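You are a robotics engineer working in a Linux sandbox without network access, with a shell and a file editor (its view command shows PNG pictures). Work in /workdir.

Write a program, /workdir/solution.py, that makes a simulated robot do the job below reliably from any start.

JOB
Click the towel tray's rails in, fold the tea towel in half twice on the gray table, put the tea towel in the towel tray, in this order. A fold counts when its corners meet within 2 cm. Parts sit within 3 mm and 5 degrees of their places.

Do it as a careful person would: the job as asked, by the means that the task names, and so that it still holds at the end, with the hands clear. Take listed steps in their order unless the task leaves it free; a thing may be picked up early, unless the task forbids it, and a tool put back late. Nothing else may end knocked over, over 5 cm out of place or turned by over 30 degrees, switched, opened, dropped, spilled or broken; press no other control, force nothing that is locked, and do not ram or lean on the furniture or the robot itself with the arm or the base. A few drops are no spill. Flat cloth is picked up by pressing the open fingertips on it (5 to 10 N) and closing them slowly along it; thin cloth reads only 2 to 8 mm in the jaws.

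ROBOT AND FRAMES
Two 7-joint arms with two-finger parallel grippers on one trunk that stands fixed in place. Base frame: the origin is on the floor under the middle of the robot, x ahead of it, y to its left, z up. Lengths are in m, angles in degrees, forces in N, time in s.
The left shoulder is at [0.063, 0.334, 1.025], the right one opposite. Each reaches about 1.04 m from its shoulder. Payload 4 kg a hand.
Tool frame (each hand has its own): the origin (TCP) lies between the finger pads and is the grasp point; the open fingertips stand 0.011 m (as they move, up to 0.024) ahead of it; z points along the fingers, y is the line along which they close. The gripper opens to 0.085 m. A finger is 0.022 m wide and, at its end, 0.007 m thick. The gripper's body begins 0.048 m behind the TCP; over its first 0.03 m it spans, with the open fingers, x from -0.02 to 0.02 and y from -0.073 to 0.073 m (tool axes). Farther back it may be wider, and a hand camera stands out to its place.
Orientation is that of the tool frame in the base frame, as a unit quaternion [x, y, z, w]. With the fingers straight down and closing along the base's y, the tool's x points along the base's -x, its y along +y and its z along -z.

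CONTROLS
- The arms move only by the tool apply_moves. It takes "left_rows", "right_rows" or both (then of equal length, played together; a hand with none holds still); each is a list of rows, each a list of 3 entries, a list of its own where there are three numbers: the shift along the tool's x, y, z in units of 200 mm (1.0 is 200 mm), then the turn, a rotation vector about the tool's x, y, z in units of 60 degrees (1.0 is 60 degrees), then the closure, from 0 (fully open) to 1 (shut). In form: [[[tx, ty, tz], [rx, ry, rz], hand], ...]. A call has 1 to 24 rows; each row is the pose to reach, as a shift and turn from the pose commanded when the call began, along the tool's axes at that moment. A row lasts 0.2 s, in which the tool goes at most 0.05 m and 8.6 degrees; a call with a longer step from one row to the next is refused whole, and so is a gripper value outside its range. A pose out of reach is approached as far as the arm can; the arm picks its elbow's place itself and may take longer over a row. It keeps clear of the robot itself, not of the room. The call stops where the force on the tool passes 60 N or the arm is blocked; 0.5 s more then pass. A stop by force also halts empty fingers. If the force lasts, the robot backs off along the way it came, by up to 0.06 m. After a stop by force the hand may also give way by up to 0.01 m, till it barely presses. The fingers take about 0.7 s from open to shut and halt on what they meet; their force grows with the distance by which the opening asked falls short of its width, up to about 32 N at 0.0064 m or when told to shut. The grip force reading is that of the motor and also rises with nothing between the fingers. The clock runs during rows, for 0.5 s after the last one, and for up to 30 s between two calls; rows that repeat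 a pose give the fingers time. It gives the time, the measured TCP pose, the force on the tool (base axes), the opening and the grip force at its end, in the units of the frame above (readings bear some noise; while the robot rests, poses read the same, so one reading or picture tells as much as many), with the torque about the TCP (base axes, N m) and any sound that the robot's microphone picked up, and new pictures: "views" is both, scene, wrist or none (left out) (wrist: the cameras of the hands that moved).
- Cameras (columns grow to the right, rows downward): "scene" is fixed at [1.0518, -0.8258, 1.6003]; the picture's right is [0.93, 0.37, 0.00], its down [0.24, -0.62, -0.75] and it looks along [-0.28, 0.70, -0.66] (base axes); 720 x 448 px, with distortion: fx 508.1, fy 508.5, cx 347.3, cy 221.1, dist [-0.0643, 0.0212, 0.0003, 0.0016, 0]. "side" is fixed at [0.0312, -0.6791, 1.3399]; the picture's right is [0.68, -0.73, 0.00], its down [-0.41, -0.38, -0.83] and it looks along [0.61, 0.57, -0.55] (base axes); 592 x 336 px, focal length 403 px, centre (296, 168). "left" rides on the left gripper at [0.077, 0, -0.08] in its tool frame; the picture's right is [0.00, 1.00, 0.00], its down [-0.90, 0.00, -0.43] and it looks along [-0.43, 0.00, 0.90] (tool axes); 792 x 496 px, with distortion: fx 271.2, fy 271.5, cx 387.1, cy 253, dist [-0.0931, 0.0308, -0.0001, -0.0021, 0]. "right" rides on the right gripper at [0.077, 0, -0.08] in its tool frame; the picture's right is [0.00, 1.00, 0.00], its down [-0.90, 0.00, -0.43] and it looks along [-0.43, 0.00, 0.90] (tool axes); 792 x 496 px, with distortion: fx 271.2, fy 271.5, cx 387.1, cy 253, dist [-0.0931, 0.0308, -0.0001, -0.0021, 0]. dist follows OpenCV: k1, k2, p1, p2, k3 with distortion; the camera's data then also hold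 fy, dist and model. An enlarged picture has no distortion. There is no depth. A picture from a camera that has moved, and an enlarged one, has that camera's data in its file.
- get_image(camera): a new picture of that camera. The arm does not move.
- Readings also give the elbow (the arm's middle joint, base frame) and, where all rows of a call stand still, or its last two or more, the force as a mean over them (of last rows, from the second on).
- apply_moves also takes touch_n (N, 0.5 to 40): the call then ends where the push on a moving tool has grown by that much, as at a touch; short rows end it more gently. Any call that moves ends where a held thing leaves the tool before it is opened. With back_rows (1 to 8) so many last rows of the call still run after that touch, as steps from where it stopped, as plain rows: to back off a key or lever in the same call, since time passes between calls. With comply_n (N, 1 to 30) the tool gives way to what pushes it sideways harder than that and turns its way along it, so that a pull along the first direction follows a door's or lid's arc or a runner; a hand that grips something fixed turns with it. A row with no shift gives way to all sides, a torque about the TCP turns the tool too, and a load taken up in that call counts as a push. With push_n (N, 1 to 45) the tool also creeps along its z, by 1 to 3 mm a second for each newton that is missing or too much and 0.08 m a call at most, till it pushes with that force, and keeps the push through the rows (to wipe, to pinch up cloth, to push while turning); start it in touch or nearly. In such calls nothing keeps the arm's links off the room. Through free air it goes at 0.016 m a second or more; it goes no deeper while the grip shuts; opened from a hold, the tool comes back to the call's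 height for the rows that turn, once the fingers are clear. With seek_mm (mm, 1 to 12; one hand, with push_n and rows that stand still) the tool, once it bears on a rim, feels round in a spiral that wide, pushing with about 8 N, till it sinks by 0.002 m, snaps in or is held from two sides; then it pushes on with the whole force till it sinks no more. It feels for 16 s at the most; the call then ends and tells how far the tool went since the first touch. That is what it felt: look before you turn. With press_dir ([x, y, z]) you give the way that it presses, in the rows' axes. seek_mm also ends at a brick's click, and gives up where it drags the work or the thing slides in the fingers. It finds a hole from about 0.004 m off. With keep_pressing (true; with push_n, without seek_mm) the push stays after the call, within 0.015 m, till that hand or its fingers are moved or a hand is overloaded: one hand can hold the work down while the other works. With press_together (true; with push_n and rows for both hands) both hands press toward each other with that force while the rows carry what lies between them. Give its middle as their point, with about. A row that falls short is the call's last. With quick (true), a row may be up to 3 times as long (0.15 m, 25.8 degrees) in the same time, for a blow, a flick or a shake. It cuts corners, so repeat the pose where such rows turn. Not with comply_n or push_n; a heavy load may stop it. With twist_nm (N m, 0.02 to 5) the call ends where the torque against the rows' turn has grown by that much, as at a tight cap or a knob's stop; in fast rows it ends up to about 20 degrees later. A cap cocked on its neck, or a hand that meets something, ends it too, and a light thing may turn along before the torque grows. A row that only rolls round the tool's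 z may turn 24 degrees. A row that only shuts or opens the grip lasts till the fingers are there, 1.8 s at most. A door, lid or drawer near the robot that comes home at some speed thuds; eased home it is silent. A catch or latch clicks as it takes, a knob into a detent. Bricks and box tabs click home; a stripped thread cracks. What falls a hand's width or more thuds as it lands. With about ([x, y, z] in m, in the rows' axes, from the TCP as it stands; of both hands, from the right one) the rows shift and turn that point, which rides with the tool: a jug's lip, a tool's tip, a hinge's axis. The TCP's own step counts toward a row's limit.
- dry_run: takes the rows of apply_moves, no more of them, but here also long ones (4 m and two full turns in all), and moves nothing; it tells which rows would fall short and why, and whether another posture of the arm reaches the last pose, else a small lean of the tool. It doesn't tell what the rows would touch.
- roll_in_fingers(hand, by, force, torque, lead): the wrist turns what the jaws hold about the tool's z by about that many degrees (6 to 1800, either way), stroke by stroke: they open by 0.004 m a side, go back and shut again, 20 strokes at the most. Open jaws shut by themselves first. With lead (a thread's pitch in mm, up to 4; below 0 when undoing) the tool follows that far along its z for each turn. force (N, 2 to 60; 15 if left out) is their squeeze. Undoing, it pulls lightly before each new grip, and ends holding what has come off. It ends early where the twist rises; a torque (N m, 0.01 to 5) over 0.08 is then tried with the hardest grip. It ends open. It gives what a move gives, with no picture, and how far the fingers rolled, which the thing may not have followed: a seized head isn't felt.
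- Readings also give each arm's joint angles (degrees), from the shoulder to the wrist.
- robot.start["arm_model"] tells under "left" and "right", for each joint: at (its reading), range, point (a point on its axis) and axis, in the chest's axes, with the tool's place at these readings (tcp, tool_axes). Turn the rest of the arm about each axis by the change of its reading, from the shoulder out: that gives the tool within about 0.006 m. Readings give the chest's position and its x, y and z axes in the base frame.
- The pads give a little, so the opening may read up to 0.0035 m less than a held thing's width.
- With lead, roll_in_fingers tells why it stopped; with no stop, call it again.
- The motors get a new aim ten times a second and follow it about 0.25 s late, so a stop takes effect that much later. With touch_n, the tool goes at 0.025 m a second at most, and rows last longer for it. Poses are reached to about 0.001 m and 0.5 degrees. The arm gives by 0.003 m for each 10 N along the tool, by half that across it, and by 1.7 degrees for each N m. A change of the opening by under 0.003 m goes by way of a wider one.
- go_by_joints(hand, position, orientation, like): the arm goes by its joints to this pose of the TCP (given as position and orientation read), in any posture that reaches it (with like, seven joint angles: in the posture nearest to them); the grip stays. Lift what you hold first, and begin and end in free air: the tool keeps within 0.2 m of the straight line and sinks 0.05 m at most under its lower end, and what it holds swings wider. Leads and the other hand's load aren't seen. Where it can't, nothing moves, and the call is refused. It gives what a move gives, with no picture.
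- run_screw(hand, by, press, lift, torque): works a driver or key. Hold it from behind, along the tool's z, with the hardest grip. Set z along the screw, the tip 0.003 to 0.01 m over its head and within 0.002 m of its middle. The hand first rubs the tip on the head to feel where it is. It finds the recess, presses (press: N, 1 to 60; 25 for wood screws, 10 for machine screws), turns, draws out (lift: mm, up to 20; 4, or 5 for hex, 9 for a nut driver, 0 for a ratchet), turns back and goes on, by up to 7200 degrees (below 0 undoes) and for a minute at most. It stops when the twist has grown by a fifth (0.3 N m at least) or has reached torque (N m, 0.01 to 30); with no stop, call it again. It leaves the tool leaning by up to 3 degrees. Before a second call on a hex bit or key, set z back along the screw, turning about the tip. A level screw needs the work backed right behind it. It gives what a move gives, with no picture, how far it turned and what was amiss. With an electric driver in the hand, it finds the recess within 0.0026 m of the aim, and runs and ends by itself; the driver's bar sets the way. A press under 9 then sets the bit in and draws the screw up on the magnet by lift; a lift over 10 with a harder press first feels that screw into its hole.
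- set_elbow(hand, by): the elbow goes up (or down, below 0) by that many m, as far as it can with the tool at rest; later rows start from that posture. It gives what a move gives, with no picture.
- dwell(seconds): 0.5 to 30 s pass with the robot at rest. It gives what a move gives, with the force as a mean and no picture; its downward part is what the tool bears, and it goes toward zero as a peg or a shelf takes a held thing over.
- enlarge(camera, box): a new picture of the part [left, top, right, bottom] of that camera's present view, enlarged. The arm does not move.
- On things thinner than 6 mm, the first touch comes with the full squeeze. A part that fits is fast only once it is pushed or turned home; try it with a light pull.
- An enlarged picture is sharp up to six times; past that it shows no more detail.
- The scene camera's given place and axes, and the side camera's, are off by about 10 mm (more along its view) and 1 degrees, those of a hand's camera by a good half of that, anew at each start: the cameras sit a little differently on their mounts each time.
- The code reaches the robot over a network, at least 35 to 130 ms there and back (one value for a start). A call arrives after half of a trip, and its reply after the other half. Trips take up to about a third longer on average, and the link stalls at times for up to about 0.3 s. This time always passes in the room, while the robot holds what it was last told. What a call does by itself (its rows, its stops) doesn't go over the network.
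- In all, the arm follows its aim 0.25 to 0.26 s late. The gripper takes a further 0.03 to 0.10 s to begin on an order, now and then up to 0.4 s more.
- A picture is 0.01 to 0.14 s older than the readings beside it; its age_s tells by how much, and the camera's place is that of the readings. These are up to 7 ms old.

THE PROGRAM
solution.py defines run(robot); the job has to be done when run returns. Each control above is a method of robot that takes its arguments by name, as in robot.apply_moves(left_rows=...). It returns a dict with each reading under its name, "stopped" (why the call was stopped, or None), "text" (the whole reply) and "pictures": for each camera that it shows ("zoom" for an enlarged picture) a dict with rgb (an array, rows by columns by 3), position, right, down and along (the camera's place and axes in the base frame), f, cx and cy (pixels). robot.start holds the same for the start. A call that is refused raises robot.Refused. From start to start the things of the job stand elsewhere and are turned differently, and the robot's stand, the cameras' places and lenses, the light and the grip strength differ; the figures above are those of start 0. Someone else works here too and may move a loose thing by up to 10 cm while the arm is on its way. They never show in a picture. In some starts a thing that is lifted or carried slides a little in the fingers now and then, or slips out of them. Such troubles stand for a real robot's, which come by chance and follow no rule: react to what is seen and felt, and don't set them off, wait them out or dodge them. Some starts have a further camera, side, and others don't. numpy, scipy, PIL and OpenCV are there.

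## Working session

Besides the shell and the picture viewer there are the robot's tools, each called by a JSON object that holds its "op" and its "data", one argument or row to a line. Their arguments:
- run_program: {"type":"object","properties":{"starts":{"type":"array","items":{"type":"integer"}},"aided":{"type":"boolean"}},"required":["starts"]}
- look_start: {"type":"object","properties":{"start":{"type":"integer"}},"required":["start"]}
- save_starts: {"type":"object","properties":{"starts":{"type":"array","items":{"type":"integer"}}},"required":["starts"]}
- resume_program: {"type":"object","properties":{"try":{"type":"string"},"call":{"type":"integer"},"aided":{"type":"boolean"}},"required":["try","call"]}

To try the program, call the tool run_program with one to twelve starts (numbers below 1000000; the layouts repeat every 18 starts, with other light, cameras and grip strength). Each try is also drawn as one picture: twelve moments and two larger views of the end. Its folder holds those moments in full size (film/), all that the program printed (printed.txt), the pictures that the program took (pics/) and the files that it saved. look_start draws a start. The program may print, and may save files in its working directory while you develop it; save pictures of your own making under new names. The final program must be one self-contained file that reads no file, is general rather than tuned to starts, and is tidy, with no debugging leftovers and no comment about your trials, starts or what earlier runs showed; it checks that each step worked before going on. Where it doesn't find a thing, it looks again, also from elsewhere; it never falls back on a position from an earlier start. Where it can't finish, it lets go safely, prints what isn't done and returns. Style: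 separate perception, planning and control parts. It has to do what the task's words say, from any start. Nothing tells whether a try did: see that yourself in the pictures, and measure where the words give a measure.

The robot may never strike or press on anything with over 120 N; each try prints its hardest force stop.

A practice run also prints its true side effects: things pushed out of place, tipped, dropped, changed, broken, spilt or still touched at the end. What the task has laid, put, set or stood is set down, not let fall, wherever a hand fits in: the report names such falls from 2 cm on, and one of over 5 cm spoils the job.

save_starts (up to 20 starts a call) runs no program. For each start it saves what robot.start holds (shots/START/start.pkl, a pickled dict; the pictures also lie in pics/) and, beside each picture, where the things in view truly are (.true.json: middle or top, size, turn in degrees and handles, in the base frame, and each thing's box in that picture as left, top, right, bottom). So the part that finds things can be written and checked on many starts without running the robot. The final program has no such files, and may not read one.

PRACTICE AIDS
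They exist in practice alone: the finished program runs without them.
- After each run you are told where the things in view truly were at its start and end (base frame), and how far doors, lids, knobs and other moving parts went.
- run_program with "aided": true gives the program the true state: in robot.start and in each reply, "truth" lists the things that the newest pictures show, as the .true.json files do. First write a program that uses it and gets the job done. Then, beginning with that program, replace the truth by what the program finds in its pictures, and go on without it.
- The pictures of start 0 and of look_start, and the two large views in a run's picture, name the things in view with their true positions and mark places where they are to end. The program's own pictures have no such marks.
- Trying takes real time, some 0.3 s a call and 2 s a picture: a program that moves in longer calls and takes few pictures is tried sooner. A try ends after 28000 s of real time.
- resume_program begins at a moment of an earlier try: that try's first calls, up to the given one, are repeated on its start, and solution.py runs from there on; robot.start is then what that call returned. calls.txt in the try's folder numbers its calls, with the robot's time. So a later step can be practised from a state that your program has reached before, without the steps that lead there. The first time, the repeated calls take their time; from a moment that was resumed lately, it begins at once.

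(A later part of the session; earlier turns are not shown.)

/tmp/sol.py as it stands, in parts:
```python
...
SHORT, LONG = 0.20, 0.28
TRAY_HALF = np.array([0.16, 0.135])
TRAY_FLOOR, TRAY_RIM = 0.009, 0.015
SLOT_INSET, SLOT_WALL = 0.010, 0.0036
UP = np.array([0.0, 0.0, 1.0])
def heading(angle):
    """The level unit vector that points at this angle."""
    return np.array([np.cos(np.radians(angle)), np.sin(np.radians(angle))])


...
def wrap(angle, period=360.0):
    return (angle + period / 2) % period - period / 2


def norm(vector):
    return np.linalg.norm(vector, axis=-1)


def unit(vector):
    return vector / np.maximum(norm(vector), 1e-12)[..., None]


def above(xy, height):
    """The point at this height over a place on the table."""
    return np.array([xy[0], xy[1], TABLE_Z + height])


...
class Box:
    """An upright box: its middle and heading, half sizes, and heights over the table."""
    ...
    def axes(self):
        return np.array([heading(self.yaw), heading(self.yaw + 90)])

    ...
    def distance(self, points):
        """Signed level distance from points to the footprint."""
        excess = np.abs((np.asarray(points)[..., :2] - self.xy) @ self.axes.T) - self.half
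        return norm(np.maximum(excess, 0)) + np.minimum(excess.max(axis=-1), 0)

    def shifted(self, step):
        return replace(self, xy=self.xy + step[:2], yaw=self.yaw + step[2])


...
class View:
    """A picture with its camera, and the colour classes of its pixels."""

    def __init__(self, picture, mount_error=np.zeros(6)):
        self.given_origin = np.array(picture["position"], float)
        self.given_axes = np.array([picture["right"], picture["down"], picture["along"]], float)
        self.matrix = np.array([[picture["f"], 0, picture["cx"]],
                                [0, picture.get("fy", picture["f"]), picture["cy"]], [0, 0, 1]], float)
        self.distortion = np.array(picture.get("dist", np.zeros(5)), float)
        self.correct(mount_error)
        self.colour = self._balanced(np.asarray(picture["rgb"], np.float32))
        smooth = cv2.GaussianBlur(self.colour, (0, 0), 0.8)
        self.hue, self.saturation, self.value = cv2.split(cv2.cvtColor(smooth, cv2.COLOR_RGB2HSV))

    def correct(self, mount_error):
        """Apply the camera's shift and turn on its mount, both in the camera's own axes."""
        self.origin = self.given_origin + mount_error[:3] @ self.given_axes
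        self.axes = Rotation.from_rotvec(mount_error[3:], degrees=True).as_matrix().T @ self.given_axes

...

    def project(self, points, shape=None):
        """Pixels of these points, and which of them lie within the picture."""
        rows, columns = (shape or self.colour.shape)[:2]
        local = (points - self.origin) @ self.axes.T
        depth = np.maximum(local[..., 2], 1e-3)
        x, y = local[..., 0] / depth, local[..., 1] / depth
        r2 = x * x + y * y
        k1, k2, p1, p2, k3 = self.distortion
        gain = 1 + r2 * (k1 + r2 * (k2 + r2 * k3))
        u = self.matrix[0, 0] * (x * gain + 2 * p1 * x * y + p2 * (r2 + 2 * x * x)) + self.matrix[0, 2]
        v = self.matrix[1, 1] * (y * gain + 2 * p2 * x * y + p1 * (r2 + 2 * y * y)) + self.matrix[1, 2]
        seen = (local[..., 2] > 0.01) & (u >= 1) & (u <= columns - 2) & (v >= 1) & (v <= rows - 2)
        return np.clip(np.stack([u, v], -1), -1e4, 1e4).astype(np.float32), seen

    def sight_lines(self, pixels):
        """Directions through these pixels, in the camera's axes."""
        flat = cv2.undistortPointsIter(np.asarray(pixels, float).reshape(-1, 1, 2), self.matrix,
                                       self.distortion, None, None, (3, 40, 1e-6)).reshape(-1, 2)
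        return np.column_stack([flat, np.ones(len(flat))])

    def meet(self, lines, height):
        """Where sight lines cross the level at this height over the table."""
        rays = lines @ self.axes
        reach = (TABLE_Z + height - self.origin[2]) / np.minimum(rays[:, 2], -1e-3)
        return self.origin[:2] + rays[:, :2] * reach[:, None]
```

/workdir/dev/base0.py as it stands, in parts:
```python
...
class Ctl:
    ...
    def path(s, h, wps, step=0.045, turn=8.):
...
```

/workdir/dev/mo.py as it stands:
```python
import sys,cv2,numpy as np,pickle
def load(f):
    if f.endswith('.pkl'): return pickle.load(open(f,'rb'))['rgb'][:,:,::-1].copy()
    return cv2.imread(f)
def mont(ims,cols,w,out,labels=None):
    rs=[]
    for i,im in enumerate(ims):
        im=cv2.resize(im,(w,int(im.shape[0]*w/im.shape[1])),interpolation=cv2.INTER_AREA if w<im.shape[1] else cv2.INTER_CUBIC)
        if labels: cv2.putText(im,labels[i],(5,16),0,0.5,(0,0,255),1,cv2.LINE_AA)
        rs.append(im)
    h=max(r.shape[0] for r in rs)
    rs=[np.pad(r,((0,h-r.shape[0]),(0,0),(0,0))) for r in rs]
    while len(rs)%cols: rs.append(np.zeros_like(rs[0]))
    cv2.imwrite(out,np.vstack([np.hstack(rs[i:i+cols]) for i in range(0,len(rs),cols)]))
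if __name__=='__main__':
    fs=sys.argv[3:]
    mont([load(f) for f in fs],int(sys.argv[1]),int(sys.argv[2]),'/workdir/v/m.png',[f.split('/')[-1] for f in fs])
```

View /workdir/v/m.png

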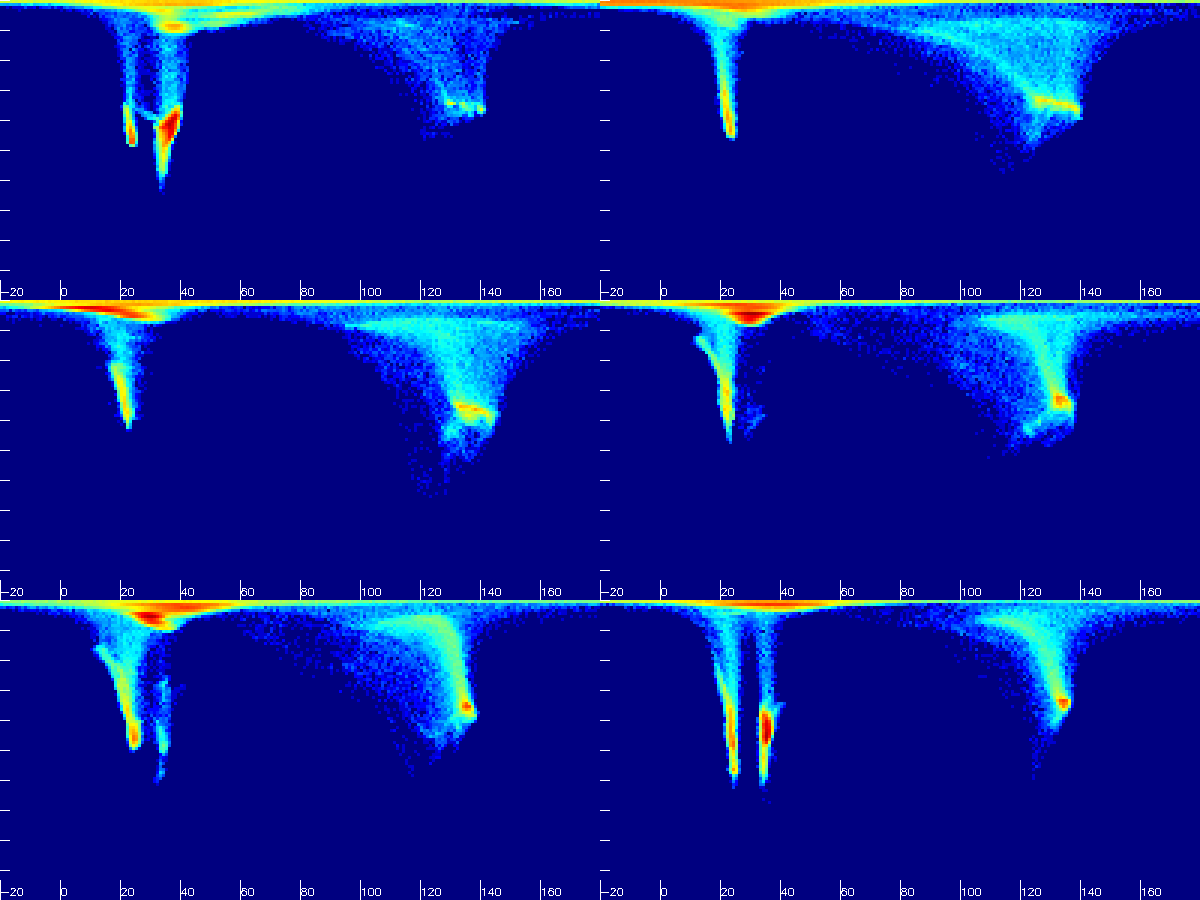

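```bash
cd /workdir; python - <<'E'
s=open('src/20_view.py').read()
s=s.replace("def __init__(self, picture, mount_error=np.zeros(6)):\n","def __init__(self, picture, on_hand=True, mount_error=np.zeros(6)):\n")
s=s.replace("""cv2.COLOR_RGB2HSV))
""","""cv2.COLOR_RGB2HSV))
        self.clear = ~self._fingers() if on_hand else np.ones(self.hue.shape, bool)
""")
s=s.replace('''    def project(self''','''    def _fingers(self):
        """The pixels that the hand's own open fingers may cover."""
        v, u = np.indices(self.hue.shape)
        x = np.abs(u - self.matrix[0, 2]) / self.matrix[0, 0]
        y = (v - self.matrix[1, 2]) / self.matrix[1, 1]
        return y > np.where(x < 0.28, 0.55, 0.09 + 0.58 * np.maximum(x - 0.55, 0))

    @property
    def dark_wood(self):
        return (wrap(self.hue) > -10) & (wrap(self.hue) < 28.5) & (self.saturation > 0.12)

    @property
    def light_wood(self):
        return (self.hue >= 28.5) & (self.hue < 62) & (self.saturation > 0.2)

    def project(self''')
s+='''    def sample(self, image, points):
        """The image's values at these points, and where they can be trusted."""
        pixels, seen = self.project(points)
        seen &= cv2.remap(self.clear.astype(np.uint8), pixels, None, cv2.INTER_NEAREST) > 0
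        return cv2.remap(image.astype(np.float32), pixels, None, cv2.INTER_LINEAR), seen

    def outline(self, mask):
        """Sight lines along the border between a wooden thing and the bare table, finer than a pixel."""
        contours, _ = cv2.findContours(mask.astype(np.uint8), cv2.RETR_LIST, cv2.CHAIN_APPROX_NONE)
        contours = [contour[:, 0] for contour in contours if len(contour) > 60]
        if not contours:
            return np.zeros((0, 3))
        pixels = np.concatenate(contours)[:30000]
        rise_v, rise_u = np.gradient(cv2.GaussianBlur(mask.astype(np.float32), (0, 0), 1.5))
        outward = -unit(np.column_stack([rise[pixels[:, 1], pixels[:, 0]] for rise in (rise_u, rise_v)]))
        steps = np.arange(-3.5, 4.6, 0.25)
        probes = (pixels[:, None] + outward[:, None] * steps[:, None]).astype(np.float32)
        warmth = cv2.remap(cv2.GaussianBlur(self.colour[..., 0] - self.colour[..., 2], (0, 0), 0.6),
                           probes, None, cv2.INTER_LINEAR)
        clear = cv2.remap(self.clear.astype(np.uint8), probes, None, cv2.INTER_NEAREST).all(axis=1)
        inside, outside = warmth[:, :4].mean(axis=1), warmth[:, -4:].mean(axis=1)
        good = clear & (np.abs(outside) < 0.06) & (inside - outside > 0.08)
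        if not good.any():
            return np.zeros((0, 3))
        share = (warmth[good] - outside[good, None]) / (inside - outside)[good, None]
        offset = steps[0] - 0.125 + 0.25 * np.clip((share - 0.2) / 0.4, 0, 1).sum(axis=1)
        return self.sight_lines(pixels[good] + outward[good] * offset[:, None])

    def misses(self, lines, boxes):
        """By how much each sight line passes by the nearest of these boxes (below zero: through it)."""
        return np.min([box.distance(self.meet(lines, height)) for box in boxes
                       for height in np.linspace(box.foot, box.top, 2 + int((box.top - box.foot) / 0.004))], axis=0)


def tray_at(xy, yaw):
    return Box(np.array(xy, float), wrap(yaw, 180), TRAY_HALF, 0.0, TRAY_FLOOR)


def tray_solid(tray):
    """The tray's board, and the two blocks that its slots' rims span."""
    rims = ([TRAY_HALF[0] - 0.0004, SHORT / 2 + SLOT_WALL], [LONG / 2 + SLOT_WALL, TRAY_HALF[1] - 0.0004])
    return [tray] + [replace(tray, half=np.array(half), foot=TRAY_FLOOR, top=TRAY_RIM) for half in rims]


'''
s=s.replace("reach[:, None]\n\n\n","reach[:, None]\n\n")
open('src/20_view.py','w').write(s)
E
cat src/*.py > /tmp/sol.py; cd runs; cat > /tmp/t.py <<'E'
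import sys,pickle,time; sys.path[:0]=['/tmp','/workdir/dev']
from sol import *
import mo,glob
np.set_printoptions(precision=2,suppress=True,linewidth=200)
ims=[]
for s in (0,3,4,5,10,12):
    ps={h:[pickle.load(open(f,'rb')) for f in sorted(glob.glob(f'008_start{s}/cal_{h}*.pkl'))] for h in ('right','left')}
    T=[t for t in ps['right'][0]['truth'] if t['name']=='towel tray' and 'top' in t][0]['top']
    tray=tray_at(T[:2],0)
    vs=[(k,View(p)) for k,h in enumerate(ps) for p in ps[h]]
    ls=[v.outline(v.light_wood) for k,v in vs]
    ls=[l[np.abs(v.misses(l,tray_solid(tray)))<0.025][::2] for l,(k,v) in zip(ls,vs)]
    def res(x,split=False):
        out=[]
        for (k,v),l in zip(vs,ls):
            e=x[3+7*k:10+7*k]
            v.correct(e[:6]*[.001,.001,.001,1,1,1])
            out.append(v.misses(l,tray_solid(tray.shifted(x[:3]*[.001,.001,1])))*1000-e[6])
        if split: return out
        return np.concatenate(out+[x[3:]*np.tile([.2,.2,.2,2,2,2,1],2)*0.3])
    t=time.time()
    r=least_squares(res,np.zeros(17),loss='soft_l1',f_scale=1)
    r=least_squares(res,r.x,loss='cauchy',f_scale=0.5)
    print(s,r.x[:3],r.x[3:10],r.x[10:],np.array([np.median(np.abs(o)) for o in res(r.x,True)]),round(time.time()-t,1))
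    if s in(0,10):
      for (k,v),l,o in list(zip(vs,ls,res(r.x,True)))[:4]:
        im=np.zeros((400,400,3),np.uint8); P=v.meet(l,0.01)-tray.xy
        for p,e in zip(P,o): cv2.circle(im,(int(200-p[1]*1000),int(200-p[0]*1000)),3,cv2.applyColorMap(np.uint8([[np.clip(128+e*128,0,255)]]),2)[0,0].tolist(),-1)
        ims.append(im)
mo.mont(ims,4,300,'/workdir/v/m.png')
E
python /tmp/t.py
```

```text
0 [-1.19 -0.04  0.31] [-2.25 -1.88  5.38  0.31  0.38  0.27  0.63] [-1.9  -0.85  4.29 -0.94  1.02  0.19  0.05] [0.17 0.11 0.11 0.43 0.2  0.23] 2.2
3 [ 0.32 -1.27 -0.36] [ 4.15  2.67  1.08  0.22 -0.15 -0.35  1.24] [ 2.99  0.42 -7.96 -0.56  0.21 -0.06 -0.14] [0.26 0.21 0.17 0.49 0.32 0.25] 2.2
4 [-0.48 -0.36 -0.2 ] [-5.64  0.04 12.98  0.23  0.27 -0.02  0.59] [ 6.38 -7.18  1.54 -0.44  0.9   0.   -1.89] [0.13 0.07 0.11 0.23 0.15 0.23] 2.6
5 [-0.01  0.17 -0.1 ] [-0.4   1.36  8.35 -0.27 -0.18 -0.13  1.05] [-4.73  2.48 -8.81  0.34  0.3   0.16 -1.21] [0.11 0.16 0.19 0.21 0.13 0.13] 2.6
10 [ 0.38 -0.72 -0.47] [-3.91  3.06  4.77  0.27 -0.16  0.62  0.48] [ 0.51 -2.84  6.84  0.03  0.51  0.74 -2.54] [0.18 0.15 0.13 0.45 0.18 0.17] 2.6
12 [ 0.38  0.14 -0.5 ] [-7.95  5.8   0.3   0.25  0.31  0.6  -0.9 ] [-0.41  1.75  3.14 -0.24 -0.22 -0.15 -1.35] [0.26 0.14 0.14 0.27 0.16 0.16] 1.6
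```

View /workdir/v/m.png

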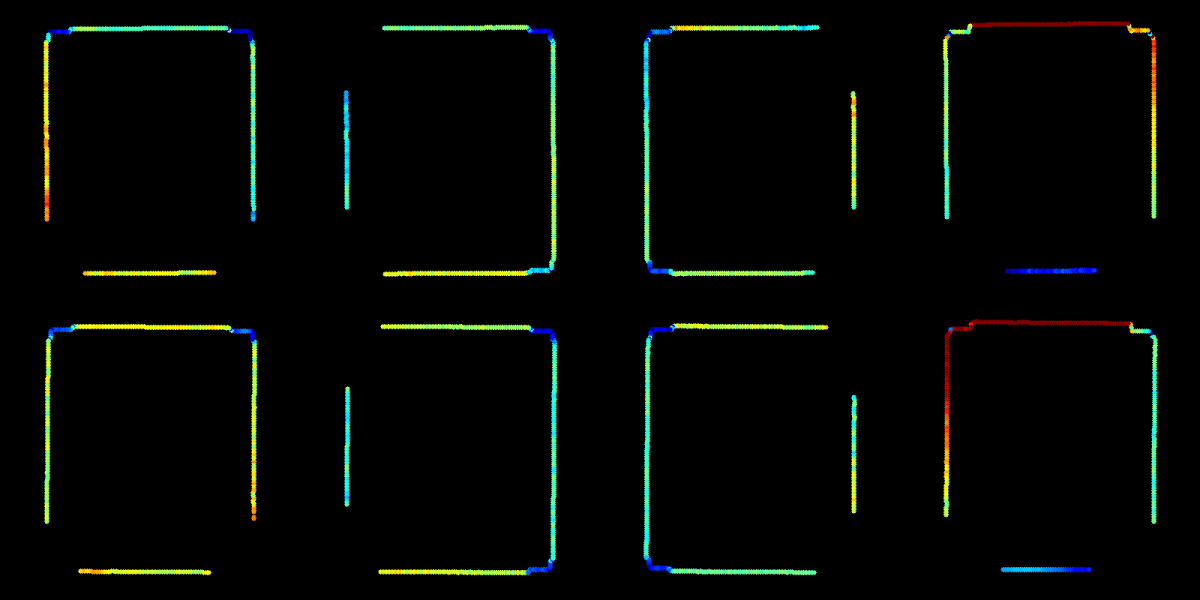

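```bash
cd /workdir; cat > src/40_plan.py <<'E'
# ---------------------------------------------------------------------------------------------
# Planning
# ---------------------------------------------------------------------------------------------

HANDS = ("left", "right")
SHOULDER = {"left": np.array([0.06, 0.332, 1.025]), "right": np.array([0.06, -0.332, 1.025])}
WRIST_REACH = (0.27, 0.722)
WRIST_TO_TCP = 0.31
TIP = 0.024
FINGER_HALF_WIDTH = 0.011
FULL_OPENING = 0.085
CAMERA_IN_TOOL = np.array([0.077, 0.0, -0.08])


@dataclass(frozen=True)
class Pose:
    position: np.ndarray
    axes: np.ndarray

    def moved(self, shift):
        return Pose(self.position + shift, self.axes)

    def raised(self, height):
        return self.moved(height * UP)

    def point(self, local):
        return self.position + np.asarray(local) @ self.axes.T

    def turn_to(self, other):
        """The rotation vector, in this pose's axes, that leads to the other pose."""
        return Rotation.from_matrix(self.axes.T @ other.axes).as_rotvec(degrees=True)

    def toward(self, other, share):
        return Pose(self.position + share * (other.position - self.position),
                    self.axes @ turning(share * self.turn_to(other)))


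def turning(rotation_vector):
    return Rotation.from_rotvec(rotation_vector, degrees=True).as_matrix()


def hand_axes(yaw, lean=0.0, toward=None):
    """Fingers down with the camera on the side `yaw`, then leaned so that they point to the side `toward`."""
    toward = yaw if toward is None else toward
    return turning(lean * np.append(heading(toward - 90), 0)) @ turning(yaw * UP) @ np.diag([1.0, -1.0, -1.0])


def within_reach(hand, pose, spare=0.0):
    stretch = norm(pose.point([0, 0, -WRIST_TO_TCP]) - SHOULDER[hand])
    return WRIST_REACH[0] <= stretch <= WRIST_REACH[1] - spare


def camera_over(xy, height, axes):
    """The pose that holds the hand's camera at this height over a place."""
    return Pose(above(xy, height) - axes @ CAMERA_IN_TOOL, axes)


E
cat > src/60_ctl.py <<'E'
# ---------------------------------------------------------------------------------------------
# Control
# ---------------------------------------------------------------------------------------------

class Trouble(Exception):
    """A step did not work out."""


class Arms:
    """Moves the hands through poses given in the base frame, and reads their senses."""

    ROWS_PER_CALL = 24
    ROW_TURN = 8.0
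    RELAXED_JOINTS = [0, 15, 0, 100, 0, 40, 0]

    def __init__(self, robot):
        self.robot = robot
        self.reading = robot.start
        self.aim = {hand: self.pose(hand) for hand in HANDS}
        self.opening = {hand: 0.0 if self.reading[f"{hand}_gripper_force"] > 5 else self.gap(hand) for hand in HANDS}
        self.mount_error = {hand: np.zeros(6) for hand in HANDS}

    def pose(self, hand):
        return Pose(np.array(self.reading[f"{hand}_position"], float),
                    Rotation.from_quat(self.reading[f"{hand}_orientation"]).as_matrix())

    def gap(self, hand):
        return self.reading[f"{hand}_finger_gap"]

    def force(self, hand):
        return np.array(self.reading[f"{hand}_force"], float)

    def heard(self):
        return "heard" in self.reading["text"]

    def look(self, camera, box=None):
        reply = self.robot.get_image(camera=camera) if box is None else self.robot.enlarge(camera=camera, box=box)
        picture = next(iter(reply["pictures"].values()))
        return View(picture, camera in HANDS, self.mount_error.get(camera, np.zeros(6)))

    def unwind(self, hand, pose):
        """Go to a pose in the posture that leaves all joints the most room."""
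        self.reading = self.robot.go_by_joints(
            hand=hand, position=pose.position.tolist(),
            orientation=Rotation.from_matrix(pose.axes).as_quat().tolist(), like=self.RELAXED_JOINTS)
        self.aim[hand] = self.pose(hand)

    def play(self, tracks, **options):
        """Run (pose, opening) rows for one or both hands. Tells whether they all ran to their end."""
        for first in range(0, len(next(iter(tracks.values()))), self.ROWS_PER_CALL):
            parts = {hand: track[first:first + self.ROWS_PER_CALL] for hand, track in tracks.items()}
            rows = {f"{hand}_rows": [self._row(hand, *step) for step in part] for hand, part in parts.items()}
            self.reading = self.robot.apply_moves(**rows, **options)
            cut_short = bool(self.reading["stopped"]) or "out of reach" in self.reading["text"]
            for hand, part in parts.items():
                self.aim[hand], self.opening[hand] = part[-1]
                if cut_short or "push_n" in options or "comply_n" in options:
                    self.aim[hand] = self._aim_under_load(hand)
            if cut_short:
                return False
        return True

    def _row(self, hand, pose, opening):
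        aim = self.aim[hand]
        return [((pose.position - aim.position) @ aim.axes / 0.2).tolist(), (aim.turn_to(pose) / 60).tolist(),
                float(np.clip(1 - opening / FULL_OPENING, 0, 1))]

    def _aim_under_load(self, hand):
        """The commanded pose, told from the measured one and from how far the arm gives way."""
        pose, force = self.pose(hand), self.force(hand)
        return pose.moved(-pose.axes @ (force @ pose.axes * [1.5e-4, 1.5e-4, 3e-4])) if norm(force) > 2.5 else pose

    def try_move(self, paths, step=0.04, opening=None, rest=0, **options):
        """Lead the hands through their lists of poses in step, and hold still for `rest` rows."""
        tracks = {hand: [] for hand in paths}
        last = {hand: self.aim[hand] for hand in paths}
        for goals in zip(*paths.values()):
            count = max(max(norm(goal.position - last[hand].position) / step,
                            norm(last[hand].turn_to(goal)) / self.ROW_TURN) for hand, goal in zip(paths, goals))
            count = max(1, int(np.ceil(count)))
            for hand, goal in zip(paths, goals):
                width = self.opening[hand] if opening is None else opening
                tracks[hand] += [(last[hand].toward(goal, (row + 1) / count), width) for row in range(count)]
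                last[hand] = goal
        return self.play({hand: track + track[-1:] * rest for hand, track in tracks.items()}, **options)

    def move(self, paths, **options):
        if not self.try_move(paths, **options):
            raise Trouble(self.reading["stopped"] or "a pose was out of reach")

    def place(self, hand, *poses, **options):
        """Move one hand and take out what it misses its last pose by."""
        self.move({hand: poses}, rest=2, **options)
        for _ in range(2):
            self.aim[hand] = self.pose(hand)
            if norm(self.aim[hand].position - poses[-1].position) < 0.0004 \
                    and norm(self.aim[hand].turn_to(poses[-1])) < 0.15:
                break
            self.move({hand: poses[-1:]}, rest=1)

    def grip(self, hands, opening, rows=1, rest=0, **options):
        """Take the fingers to this opening, spread over so many rows."""
        return self.play({hand: [(self.aim[hand], width) for width in
                                 [*np.linspace(self.opening[hand], opening, rows + 1)[1:], *[opening] * rest]]
                          for hand in hands}, **options)

    def press(self, hand, force, rows, **options):
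        """Push straight down with this force."""
        down = (-UP @ self.aim[hand].axes).tolist()
        return self.play({hand: [(self.aim[hand], self.opening[hand])] * rows}, push_n=force, press_dir=down, **options)


E
cat > dev/harness.py <<'E'

import time as _time, json as _json, builtins as _b
_LOG=open('log.txt','w',buffering=1); _T0=_time.time()
np.set_printoptions(precision=4,suppress=True,linewidth=200)
def log(*a): _b.print(*a,file=_LOG)
def print(*a,**k): log('##',*a); _b.print(*a,**k)
class Spy:
    def __init__(s,r): s._r=r; s.start=r.start; s.Refused=r.Refused; s.n=0; s.truth=r.start.get('truth'); s.npic=0
    def __getattr__(s,name):
        def call(**kw):
            try: rep=getattr(s._r,name)(**kw)
            except s._r.Refused as e: s.n+=1; log(s.n,name,'REFUSED',e); raise
            s.n+=1
            if name in('get_image','enlarge'):
                import pickle
                p=dict(next(iter(rep['pictures'].values()))); p['cam']=kw['camera']; p['truth']=rep.get('truth')
                p['rgb']=cv2.imencode('.jpg',p['rgb'][:,:,::-1],[1,97,cv2.IMWRITE_JPEG_SAMPLING_FACTOR,cv2.IMWRITE_JPEG_SAMPLING_FACTOR_444])[1]
                p['mount']=_ARMS[0].mount_error.get(kw['camera'],np.zeros(6)) if _ARMS else np.zeros(6)
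                pickle.dump(p,open(f"p{s.n:03d}_{kw['camera']}.pkl",'wb'))
                t=''
                if rep.get('truth'):
                    s.truth=rep['truth']
                    for x in s.truth:
                        if x['name']=='tea towel': t=f"towel {x['own_corners']} open {x['lies_open']} top {x['top_z']} "+str({k:v for k,v in x.items() if k not in ('name','centre','corners','own_corners','lies_open','top_z')} or '')
                if t==getattr(s,'_t',None): t=''
                else: s._t=t
                log(s.n,name,kw['camera'],t)
            elif 'time' in rep:
                hs=[h for h in HANDS if h+'_rows' in kw or kw.get('hand')==h]
                o={k:v for k,v in kw.items() if not k.endswith('rows') and k not in('press_dir','position','orientation','like','hand')}
                ex=[l[:150] for l in rep['text'].split('\n') if not l.startswith(('left_','right_','chest','time','left joints','right joints','stops so'))]
                log(s.n,f"t={rep['time']:.0f}/{_time.time()-_T0:.0f}",o or '',' | '.join(f"{h[0].upper()} {rep[h+'_position']} F{rep[h+'_force']} g{rep[h+'_finger_gap']} J{[int(j) for j in rep[h+'_joint angles']]}".replace(', ',',') for h in hs),ex or '')
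            return rep
        if name.startswith('_'): raise AttributeError(name)
        return call
_ARMS=[]
_ai=Arms.__init__
def _ai2(s,r): _ai(s,r); _ARMS[:]=[s]
Arms.__init__=_ai2
E
cat > dev/lib.py <<'E'
import sys,pickle,glob,os,time,importlib
src=''.join(open(f).read() for f in sorted(glob.glob('/workdir/src/*.py')))
open('/tmp/sol.py','w').write(src); sys.path[:0]=['/tmp','/workdir/dev']
from sol import *
import sol, mo
np.set_printoptions(precision=3,suppress=True,linewidth=200)
def pic(f):
    p=pickle.load(open(f,'rb'))
    if p['rgb'].ndim<3: p['rgb']=cv2.imdecode(p['rgb'],1)[:,:,::-1].copy()
    return p
def view(f):
    p=pic(f); v=View(p,p['cam'] in HANDS,p.get('mount',np.zeros(6))); v.p=p; return v
E
sed -i "s/    if f.endswith('.pkl'): return .*/    if f.endswith('.pkl'):\n        r=pickle.load(open(f,'rb'))['rgb']\n        return cv2.imdecode(r,1) if r.ndim<3 else r[:,:,::-1].copy()/" dev/mo.py
cat > mk <<'E'
#!/bin/bash
# mk < test code : sources + logging harness + test code
cd /workdir; cat src/*.py dev/harness.py - > solution.py; python -c "import solution"
E
chmod +x mk; ./mk <<'E'
def run(robot):
    robot=Spy(robot); a=Arms(robot)
    T=np.array([t for t in robot.start['truth'] if t['name']=='towel tray' and 'top' in t][0]['top'][:2])
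    a.unwind('left',Pose(np.array([0.58,0.25,1.02]),hand_axes(0,25)))
    a.unwind('right',Pose(np.array([0.58,-0.33,1.02]),hand_axes(0,25)))
    a.look('right')
    for d,h,R in [((-0.03,0.16),0.25,hand_axes(0,20)),((0.0,0.12),0.25,hand_axes(90,12,-20)),((-0.03,0),0.27,hand_axes(0,20)),((0.0,-0.12),0.25,hand_axes(-90,12,20)),((-0.03,-0.16),0.25,hand_axes(0,20)),((-0.12,0),0.2,hand_axes(0,40))]:
        a.move({'right':[camera_over(T+d,h,R)]},rest=3); a.look('right')
    a.move({'right':[camera_over(T+(-0.02,0.2),0.13,hand_axes(90,15,-90))]},rest=3); a.look('right'); a.look('right',[0,100,400,350])
    a.move({'right':[Pose(np.array([0.5,-0.55,1.05]),hand_axes(-30,15))]})
    for d,h,R in [((-0.03,0.3),0.28,hand_axes(0,25,-30)),((-0.05,0.1),0.28,hand_axes(0,35,-40)),((-0.05,0.12),0.26,hand_axes(-90,40,-75))]:
        a.try_move({'left':[camera_over(T+d,h,R)]},rest=3); a.look('left')
    for y in (0.0,0.2,0.38):
        a.move({'left':[camera_over((0.68,y),0.33,hand_axes(0,20))]},rest=3); a.look('left')
    a.move({'left':[Pose(np.array([0.65,0.35,0.9]),hand_axes(90,45))]},opening=0)
    a.look('left')
    a.try_move({'left':[Pose(np.array([0.65,0.62,0.9]),hand_axes(90,45))]},step=0.012,touch_n=4)
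    print(a.pose('left').position,a.force('left'),a.reading['left_torque'],T[1]+0.91)
    a.look('scene')
E
```

```text
(no output)
```

{"op": "run_program", "data": {
  "starts": [21,22,28,30],
  "aided": true
}}

```text
start 21: the program ran to its end; ended at 74 s after 35 calls; force stops 0; side effects: none; picture: runs/009_start21/film.png
truly, at the start (base frame, m): long rail middle [0.653, 0.45, 0.757], turned -92.0 degrees; long rail middle [0.679, 0.349, 0.757], turned -76.0 degrees; short rail middle [0.649, 0.167, 0.757], turned -29.0 degrees; short rail middle [0.662, -0.142, 0.757], turned 168.0 degrees; tea towel middle [0.777, 0.004, 0.758], its own corners [[0.686, 0.104, 0.741], [0.706, -0.05, 0.741], [0.901, -0.075, 0.742], [0.873, 0.134, 0.742]], 23% lying open; gray table top [0.845, -0.075, 0.74], turned -90.0 degrees; towel tray top [0.71, -0.45, 0.749], turned -90.0 degrees; door lever middle [0.339, 0.522, 1.021], turned to -0.0 degrees (shut 0.0, open 40.0)
truly, at the end (base frame, m): long rail middle [0.653, 0.45, 0.757], turned -92.0 degrees; long rail middle [0.679, 0.349, 0.757], turned -76.0 degrees; short rail middle [0.649, 0.167, 0.757], turned -29.0 degrees; short rail middle [0.662, -0.142, 0.757], turned 168.0 degrees; tea towel middle [0.777, 0.004, 0.758], its own corners [[0.686, 0.104, 0.741], [0.706, -0.05, 0.741], [0.901, -0.075, 0.742], [0.873, 0.134, 0.742]], 23% lying open; gray table top [0.845, -0.075, 0.74], turned -90.0 degrees; towel tray top [0.71, -0.45, 0.749], turned -90.0 degrees; door lever middle [0.339, 0.522, 1.021], turned to -0.0 degrees (shut 0.0, open 40.0); towel tray middle [0.71, -0.45, 0.747], turned -90.0 degrees
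truly, parts that move: door lever turns from 0 (shut) to 40 (open) degrees: -0 at the start, -0 to -0 on the way, -0 at the end
[0.6476 0.4754 0.8978] [-0.6 -1.4  0.2] [-0.01, 0.01, 0.01] 0.46

start 22: the program ran to its end; ended at 75 s after 35 calls; force stops 0; side effects: none; picture: runs/009_start22/film.png
truly, at the start (base frame, m): long rail middle [0.662, 0.304, 0.757], turned 90.0 degrees; long rail middle [0.663, 0.438, 0.757], turned -64.0 degrees; short rail middle [0.65, 0.546, 0.757], turned -9.0 degrees; short rail middle [0.636, -0.14, 0.757], turned -147.0 degrees; tea towel middle [0.777, 0.104, 0.758], its own corners [[0.686, 0.204, 0.741], [0.706, 0.049, 0.741], [0.901, 0.025, 0.742], [0.873, 0.233, 0.742]], 23% lying open; gray table top [0.845, 0.025, 0.74], turned -90.0 degrees; towel tray top [0.71, -0.35, 0.749], turned -90.0 degrees; door lever middle [0.339, 0.622, 1.021], turned to -0.0 degrees (shut 0.0, open 40.0)
truly, at the end (base frame, m): long rail middle [0.662, 0.304, 0.757], turned 90.0 degrees; long rail middle [0.663, 0.438, 0.757], turned -64.0 degrees; short rail middle [0.65, 0.546, 0.757], turned -9.0 degrees; short rail middle [0.636, -0.14, 0.757], turned -147.0 degrees; tea towel middle [0.777, 0.104, 0.758], its own corners [[0.686, 0.204, 0.741], [0.706, 0.049, 0.741], [0.901, 0.025, 0.742], [0.873, 0.233, 0.742]], 23% lying open; gray table top [0.845, 0.025, 0.74], turned -90.0 degrees; towel tray top [0.71, -0.35, 0.749], turned -90.0 degrees; door lever middle [0.339, 0.622, 1.021], turned to -0.0 degrees (shut 0.0, open 40.0); towel tray middle [0.71, -0.35, 0.747], turned -90.0 degrees
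truly, parts that move: door lever turns from 0 (shut) to 40 (open) degrees: -0 at the start, -0 to -0 on the way, -0 at the end
[0.6487 0.575  0.8994] [-0.5  0.8  0.7] [0.01, 0.0, -0.03] 0.56

start 28: the program ran to its end; ended at 75 s after 35 calls; force stops 0; side effects: none; picture: runs/009_start28/film.png
truly, at the start (base frame, m): long rail middle [0.753, 0.423, 0.757], turned -91.0 degrees; long rail middle [0.684, 0.317, 0.757], turned 95.0 degrees; short rail middle [0.761, 0.392, 0.757], turned 0.0 degrees; short rail middle [0.757, -0.173, 0.757], turned -5.0 degrees; tea towel middle [0.777, 0.104, 0.758], its own corners [[0.686, 0.204, 0.741], [0.706, 0.049, 0.741], [0.901, 0.025, 0.742], [0.873, 0.233, 0.742]], 23% lying open; gray table top [0.845, 0.025, 0.74], turned -90.0 degrees; towel tray top [0.71, -0.35, 0.749], turned -90.0 degrees; towel tray middle [0.71, -0.35, 0.747], turned -90.0 degrees; door lever middle [0.339, 0.622, 1.021], turned to -0.0 degrees (shut 0.0, open 40.0)
truly, at the end (base frame, m): long rail middle [0.753, 0.423, 0.757], turned -91.0 degrees; long rail middle [0.684, 0.317, 0.757], turned 95.0 degrees; short rail middle [0.761, 0.392, 0.757], turned 0.0 degrees; short rail middle [0.757, -0.173, 0.757], turned -5.0 degrees; tea towel middle [0.777, 0.104, 0.758], its own corners [[0.686, 0.204, 0.741], [0.706, 0.049, 0.741], [0.901, 0.025, 0.742], [0.873, 0.233, 0.742]], 23% lying open; gray table top [0.845, 0.025, 0.74], turned -90.0 degrees; towel tray top [0.71, -0.35, 0.749], turned -90.0 degrees; door lever middle [0.339, 0.622, 1.021], turned to -0.0 degrees (shut 0.0, open 40.0); towel tray middle [0.71, -0.35, 0.747], turned -90.0 degrees
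truly, parts that move: door lever turns from 0 (shut) to 40 (open) degrees: -0 at the start, -0 to -0 on the way, -0 at the end
[0.6485 0.575  0.8998] [-0.5 -1.1  0.2] [-0.02, 0.01, 0.02] 0.56

start 30: the program ran to its end; ended at 75 s after 35 calls; force stops 0; side effects: none; picture: runs/009_start30/film.png
truly, at the start (base frame, m): long rail middle [0.662, 0.322, 0.757], turned 80.0 degrees; long rail middle [0.659, 0.385, 0.757], turned -85.0 degrees; short rail middle [0.751, 0.247, 0.757], turned 167.0 degrees; short rail middle [0.661, -0.105, 0.757], turned -119.0 degrees; tea towel middle [0.777, 0.054, 0.758], its own corners [[0.686, 0.154, 0.741], [0.706, -0.001, 0.741], [0.901, -0.025, 0.742], [0.873, 0.183, 0.742]], 23% lying open; gray table top [0.845, -0.025, 0.74], turned -90.0 degrees; towel tray top [0.71, -0.4, 0.749], turned -90.0 degrees; door lever middle [0.339, 0.572, 1.021], turned to -0.0 degrees (shut 0.0, open 40.0); towel tray middle [0.71, -0.4, 0.747], turned -90.0 degrees
truly, at the end (base frame, m): long rail middle [0.662, 0.322, 0.757], turned 80.0 degrees; long rail middle [0.659, 0.385, 0.757], turned -85.0 degrees; short rail middle [0.751, 0.247, 0.757], turned 167.0 degrees; short rail middle [0.661, -0.105, 0.757], turned -119.0 degrees; tea towel middle [0.777, 0.054, 0.758], its own corners [[0.686, 0.154, 0.741], [0.706, -0.001, 0.741], [0.901, -0.025, 0.742], [0.873, 0.183, 0.742]], 23% lying open; gray table top [0.845, -0.025, 0.74], turned -90.0 degrees; towel tray top [0.71, -0.4, 0.749], turned -90.0 degrees; door lever middle [0.339, 0.572, 1.021], turned to -0.0 degrees (shut 0.0, open 40.0); towel tray middle [0.71, -0.4, 0.747], turned -90.0 degrees
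truly, parts that move: door lever turns from 0 (shut) to 40 (open) degrees: -0 at the start, -0 to -0 on the way, -0 at the end
[0.6488 0.525  0.8994] [-0.4  0.   0.1] [-0.03, 0.02, 0.01] 0.51
```

```bash
cd /workdir/runs; ls 009_start21/*.pkl | xargs -n1 basename | tr '\n' ' '; grep -h "reach" 009*/log.txt | cut -c1-250; cat > /tmp/t.py <<'E'
import sys; sys.path.insert(0,'/workdir/dev')
from lib import *
np.set_printoptions(precision=2)
ims=[]
def solid(tray,g):
    g=g/1000
    rims = ([TRAY_HALF[0] - 0.0004+g[1], SHORT / 2 + SLOT_WALL], [LONG / 2 + SLOT_WALL, TRAY_HALF[1] - 0.0004+g[2]])
    return [replace(tray,top=tray.top+g[3])] + [replace(tray, half=np.array(half), foot=TRAY_FLOOR, top=TRAY_RIM+g[0]) for half in rims]
for s in (21,22,28,30):
    vs=[(0,view(f)) for f in sorted(glob.glob(f'009_start{s}/p*right.pkl'))[1:8]]+[(1,view(f)) for f in sorted(glob.glob(f'009_start{s}/p*left.pkl'))[:3]]
    T=[t for t in vs[0][1].p['truth'] if t['name']=='towel tray' and 'top' in t][0]['top']
    tray=tray_at(T[:2],0)
    ls=[v.outline(v.light_wood) for k,v in vs]
    ls=[l[np.abs(v.misses(l,tray_solid(tray)))<0.025][::3] for l,(k,v) in zip(ls,vs)]
    for geo in (0,1):
      def res(x,split=False):
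        out=[]
        for (k,v),l in zip(vs,ls):
            e=x[3+7*k:10+7*k]
            v.correct(e[:6]*[.001,.001,.001,1,1,1])
            out.append(v.misses(l,solid(tray.shifted(x[:3]*[.001,.001,1]),x[17:]*geo))*1000-e[6])
        if split: return out
        return np.concatenate(out+[x[3:17]*np.tile([.2,.2,.2,2,2,2,1],2)*0.3,x[17:]*.01])
      r=least_squares(res,np.zeros(21),loss='soft_l1',f_scale=1)
      r=least_squares(res,r.x,loss='cauchy',f_scale=0.5)
      print(s,r.x[:3],r.x[3:10],r.x[10:17],r.x[17:],np.array([np.median(np.abs(o)) for o in res(r.x,True)]))
    if s in(21,22,28):
      for (k,v),l,o in list(zip(vs,ls,res(r.x,True)))[:7]:
        im=np.zeros((400,400,3),np.uint8); P=v.meet(l,0.01)-tray.xy
        for p,e in zip(P,o): cv2.circle(im,(int(200-p[1]*1000),int(200-p[0]*1000)),5,cv2.applyColorMap(np.uint8([[np.clip(128+e*128,0,255)]]),2)[0,0].tolist(),-1)
        ims.append(im)
mo.mont(ims,7,170,'/workdir/v/m.png')
mo.mont([mo.load(f) for f in sorted(glob.glob(f'009_start21/p*right.pkl'))[7:9]],2,595,'/workdir/v/m2.png')
cv2.imwrite('/workdir/v/m.png',np.vstack([cv2.imread('/workdir/v/m.png'),cv2.imread('/workdir/v/m2.png')]))
E
python /tmp/t.py
```

```text
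p003_right.pkl p005_right.pkl p007_right.pkl p009_right.pkl p011_right.pkl p013_right.pkl p015_right.pkl p017_right.pkl p018_right.pkl p021_left.pkl p023_left.pkl p025_left.pkl p027_left.pkl p029_left.pkl p031_left.pkl p033_left.pkl p035_scene.pkl 22 t=51/36  L [0.6266,-0.3518,0.9214] F[0.1,-0.2,0.9] g0.0852 J[53,76,6,2,1,68,-53] ['left hand out of reach, approached as far as the arm can: row 6 (row 6: joint 4 at its end (1 is at the shoulder); short by 0.036 m and 2.0 degrees)']
21 [-0.18 -0.73  0.09] [ 0.91  3.   12.53  0.27  0.06 -0.   -0.01] [-0.84 -3.3  -0.17  0.25 -0.22 -0.05  0.13] [0. 0. 0. 0.] [0.19 0.13 0.16 0.2  0.16 0.38 0.98 0.25 0.29 0.21]
21 [-0.37 -0.53  0.01] [ 0.72  3.04 11.2   0.23  0.05  0.08 -0.83] [ 0.1  -2.52 -1.7   0.32 -0.35 -0.08 -0.79] [0.37 1.65 1.68 1.18] [0.24 0.28 0.18 0.12 0.36 0.25 0.17 0.16 0.29 0.2 ]
22 [ 1.26 -1.2   0.  ] [-0.67  3.09 -2.94  0.46 -0.26 -0.62 -0.11] [-3.7   3.22 -8.19  0.18 -0.28 -0.12  0.18] [0. 0. 0. 0.] [0.27 0.52 0.21 0.12 0.28 0.42 0.32 0.12 0.27 0.57]
22 [ 1.11 -1.05 -0.02] [-1.01  3.69 -4.33  0.49 -0.24 -0.59 -0.55] [-3.22  3.11 -9.29  0.16 -0.31 -0.13 -0.61] [0.95 0.91 0.9  0.88] [0.2  0.25 0.17 0.1  0.12 0.22 0.2  0.12 0.19 0.4 ]
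28 [-0.62 -1.57  0.1 ] [ 3.31 -4.95  9.11  0.22  0.33 -0.11  0.08] [-2.08 -7.11  6.34 -0.5  -0.37  0.15 -0.09] [0. 0. 0. 0.] [0.3  0.37 0.28 0.17 0.46 0.26 0.37 0.25 0.25 0.22]
28 [-0.64 -1.46  0.01] [ 3.36 -4.86  8.43  0.24  0.29 -0.02 -0.15] [-1.5  -6.3   5.68 -0.41 -0.46  0.14 -0.49] [-0.11  0.9   0.92 -0.28] [0.23 0.19 0.1  0.24 0.23 0.21 0.17 0.16 0.17 0.18]
30 [-0.63 -0.44 -0.  ] [ 1.43 -0.36  1.61 -0.59 -0.29 -0.56  0.13] [ 5.19 -2.54  4.61 -0.31  0.39 -0.24 -0.19] [0. 0. 0. 0.] [0.26 0.29 0.34 0.2  0.27 0.32 0.71 0.2  0.31 0.21]
30 [-0.59 -0.4  -0.01] [ 1.46 -0.73  1.36 -0.63 -0.29 -0.56 -0.09] [ 5.77 -1.75  4.13 -0.23  0.3  -0.3  -0.42] [-0.44  0.79  0.82 -0.79] [0.19 0.13 0.2  0.14 0.16 0.31 0.21 0.14 0.14 0.16]
```

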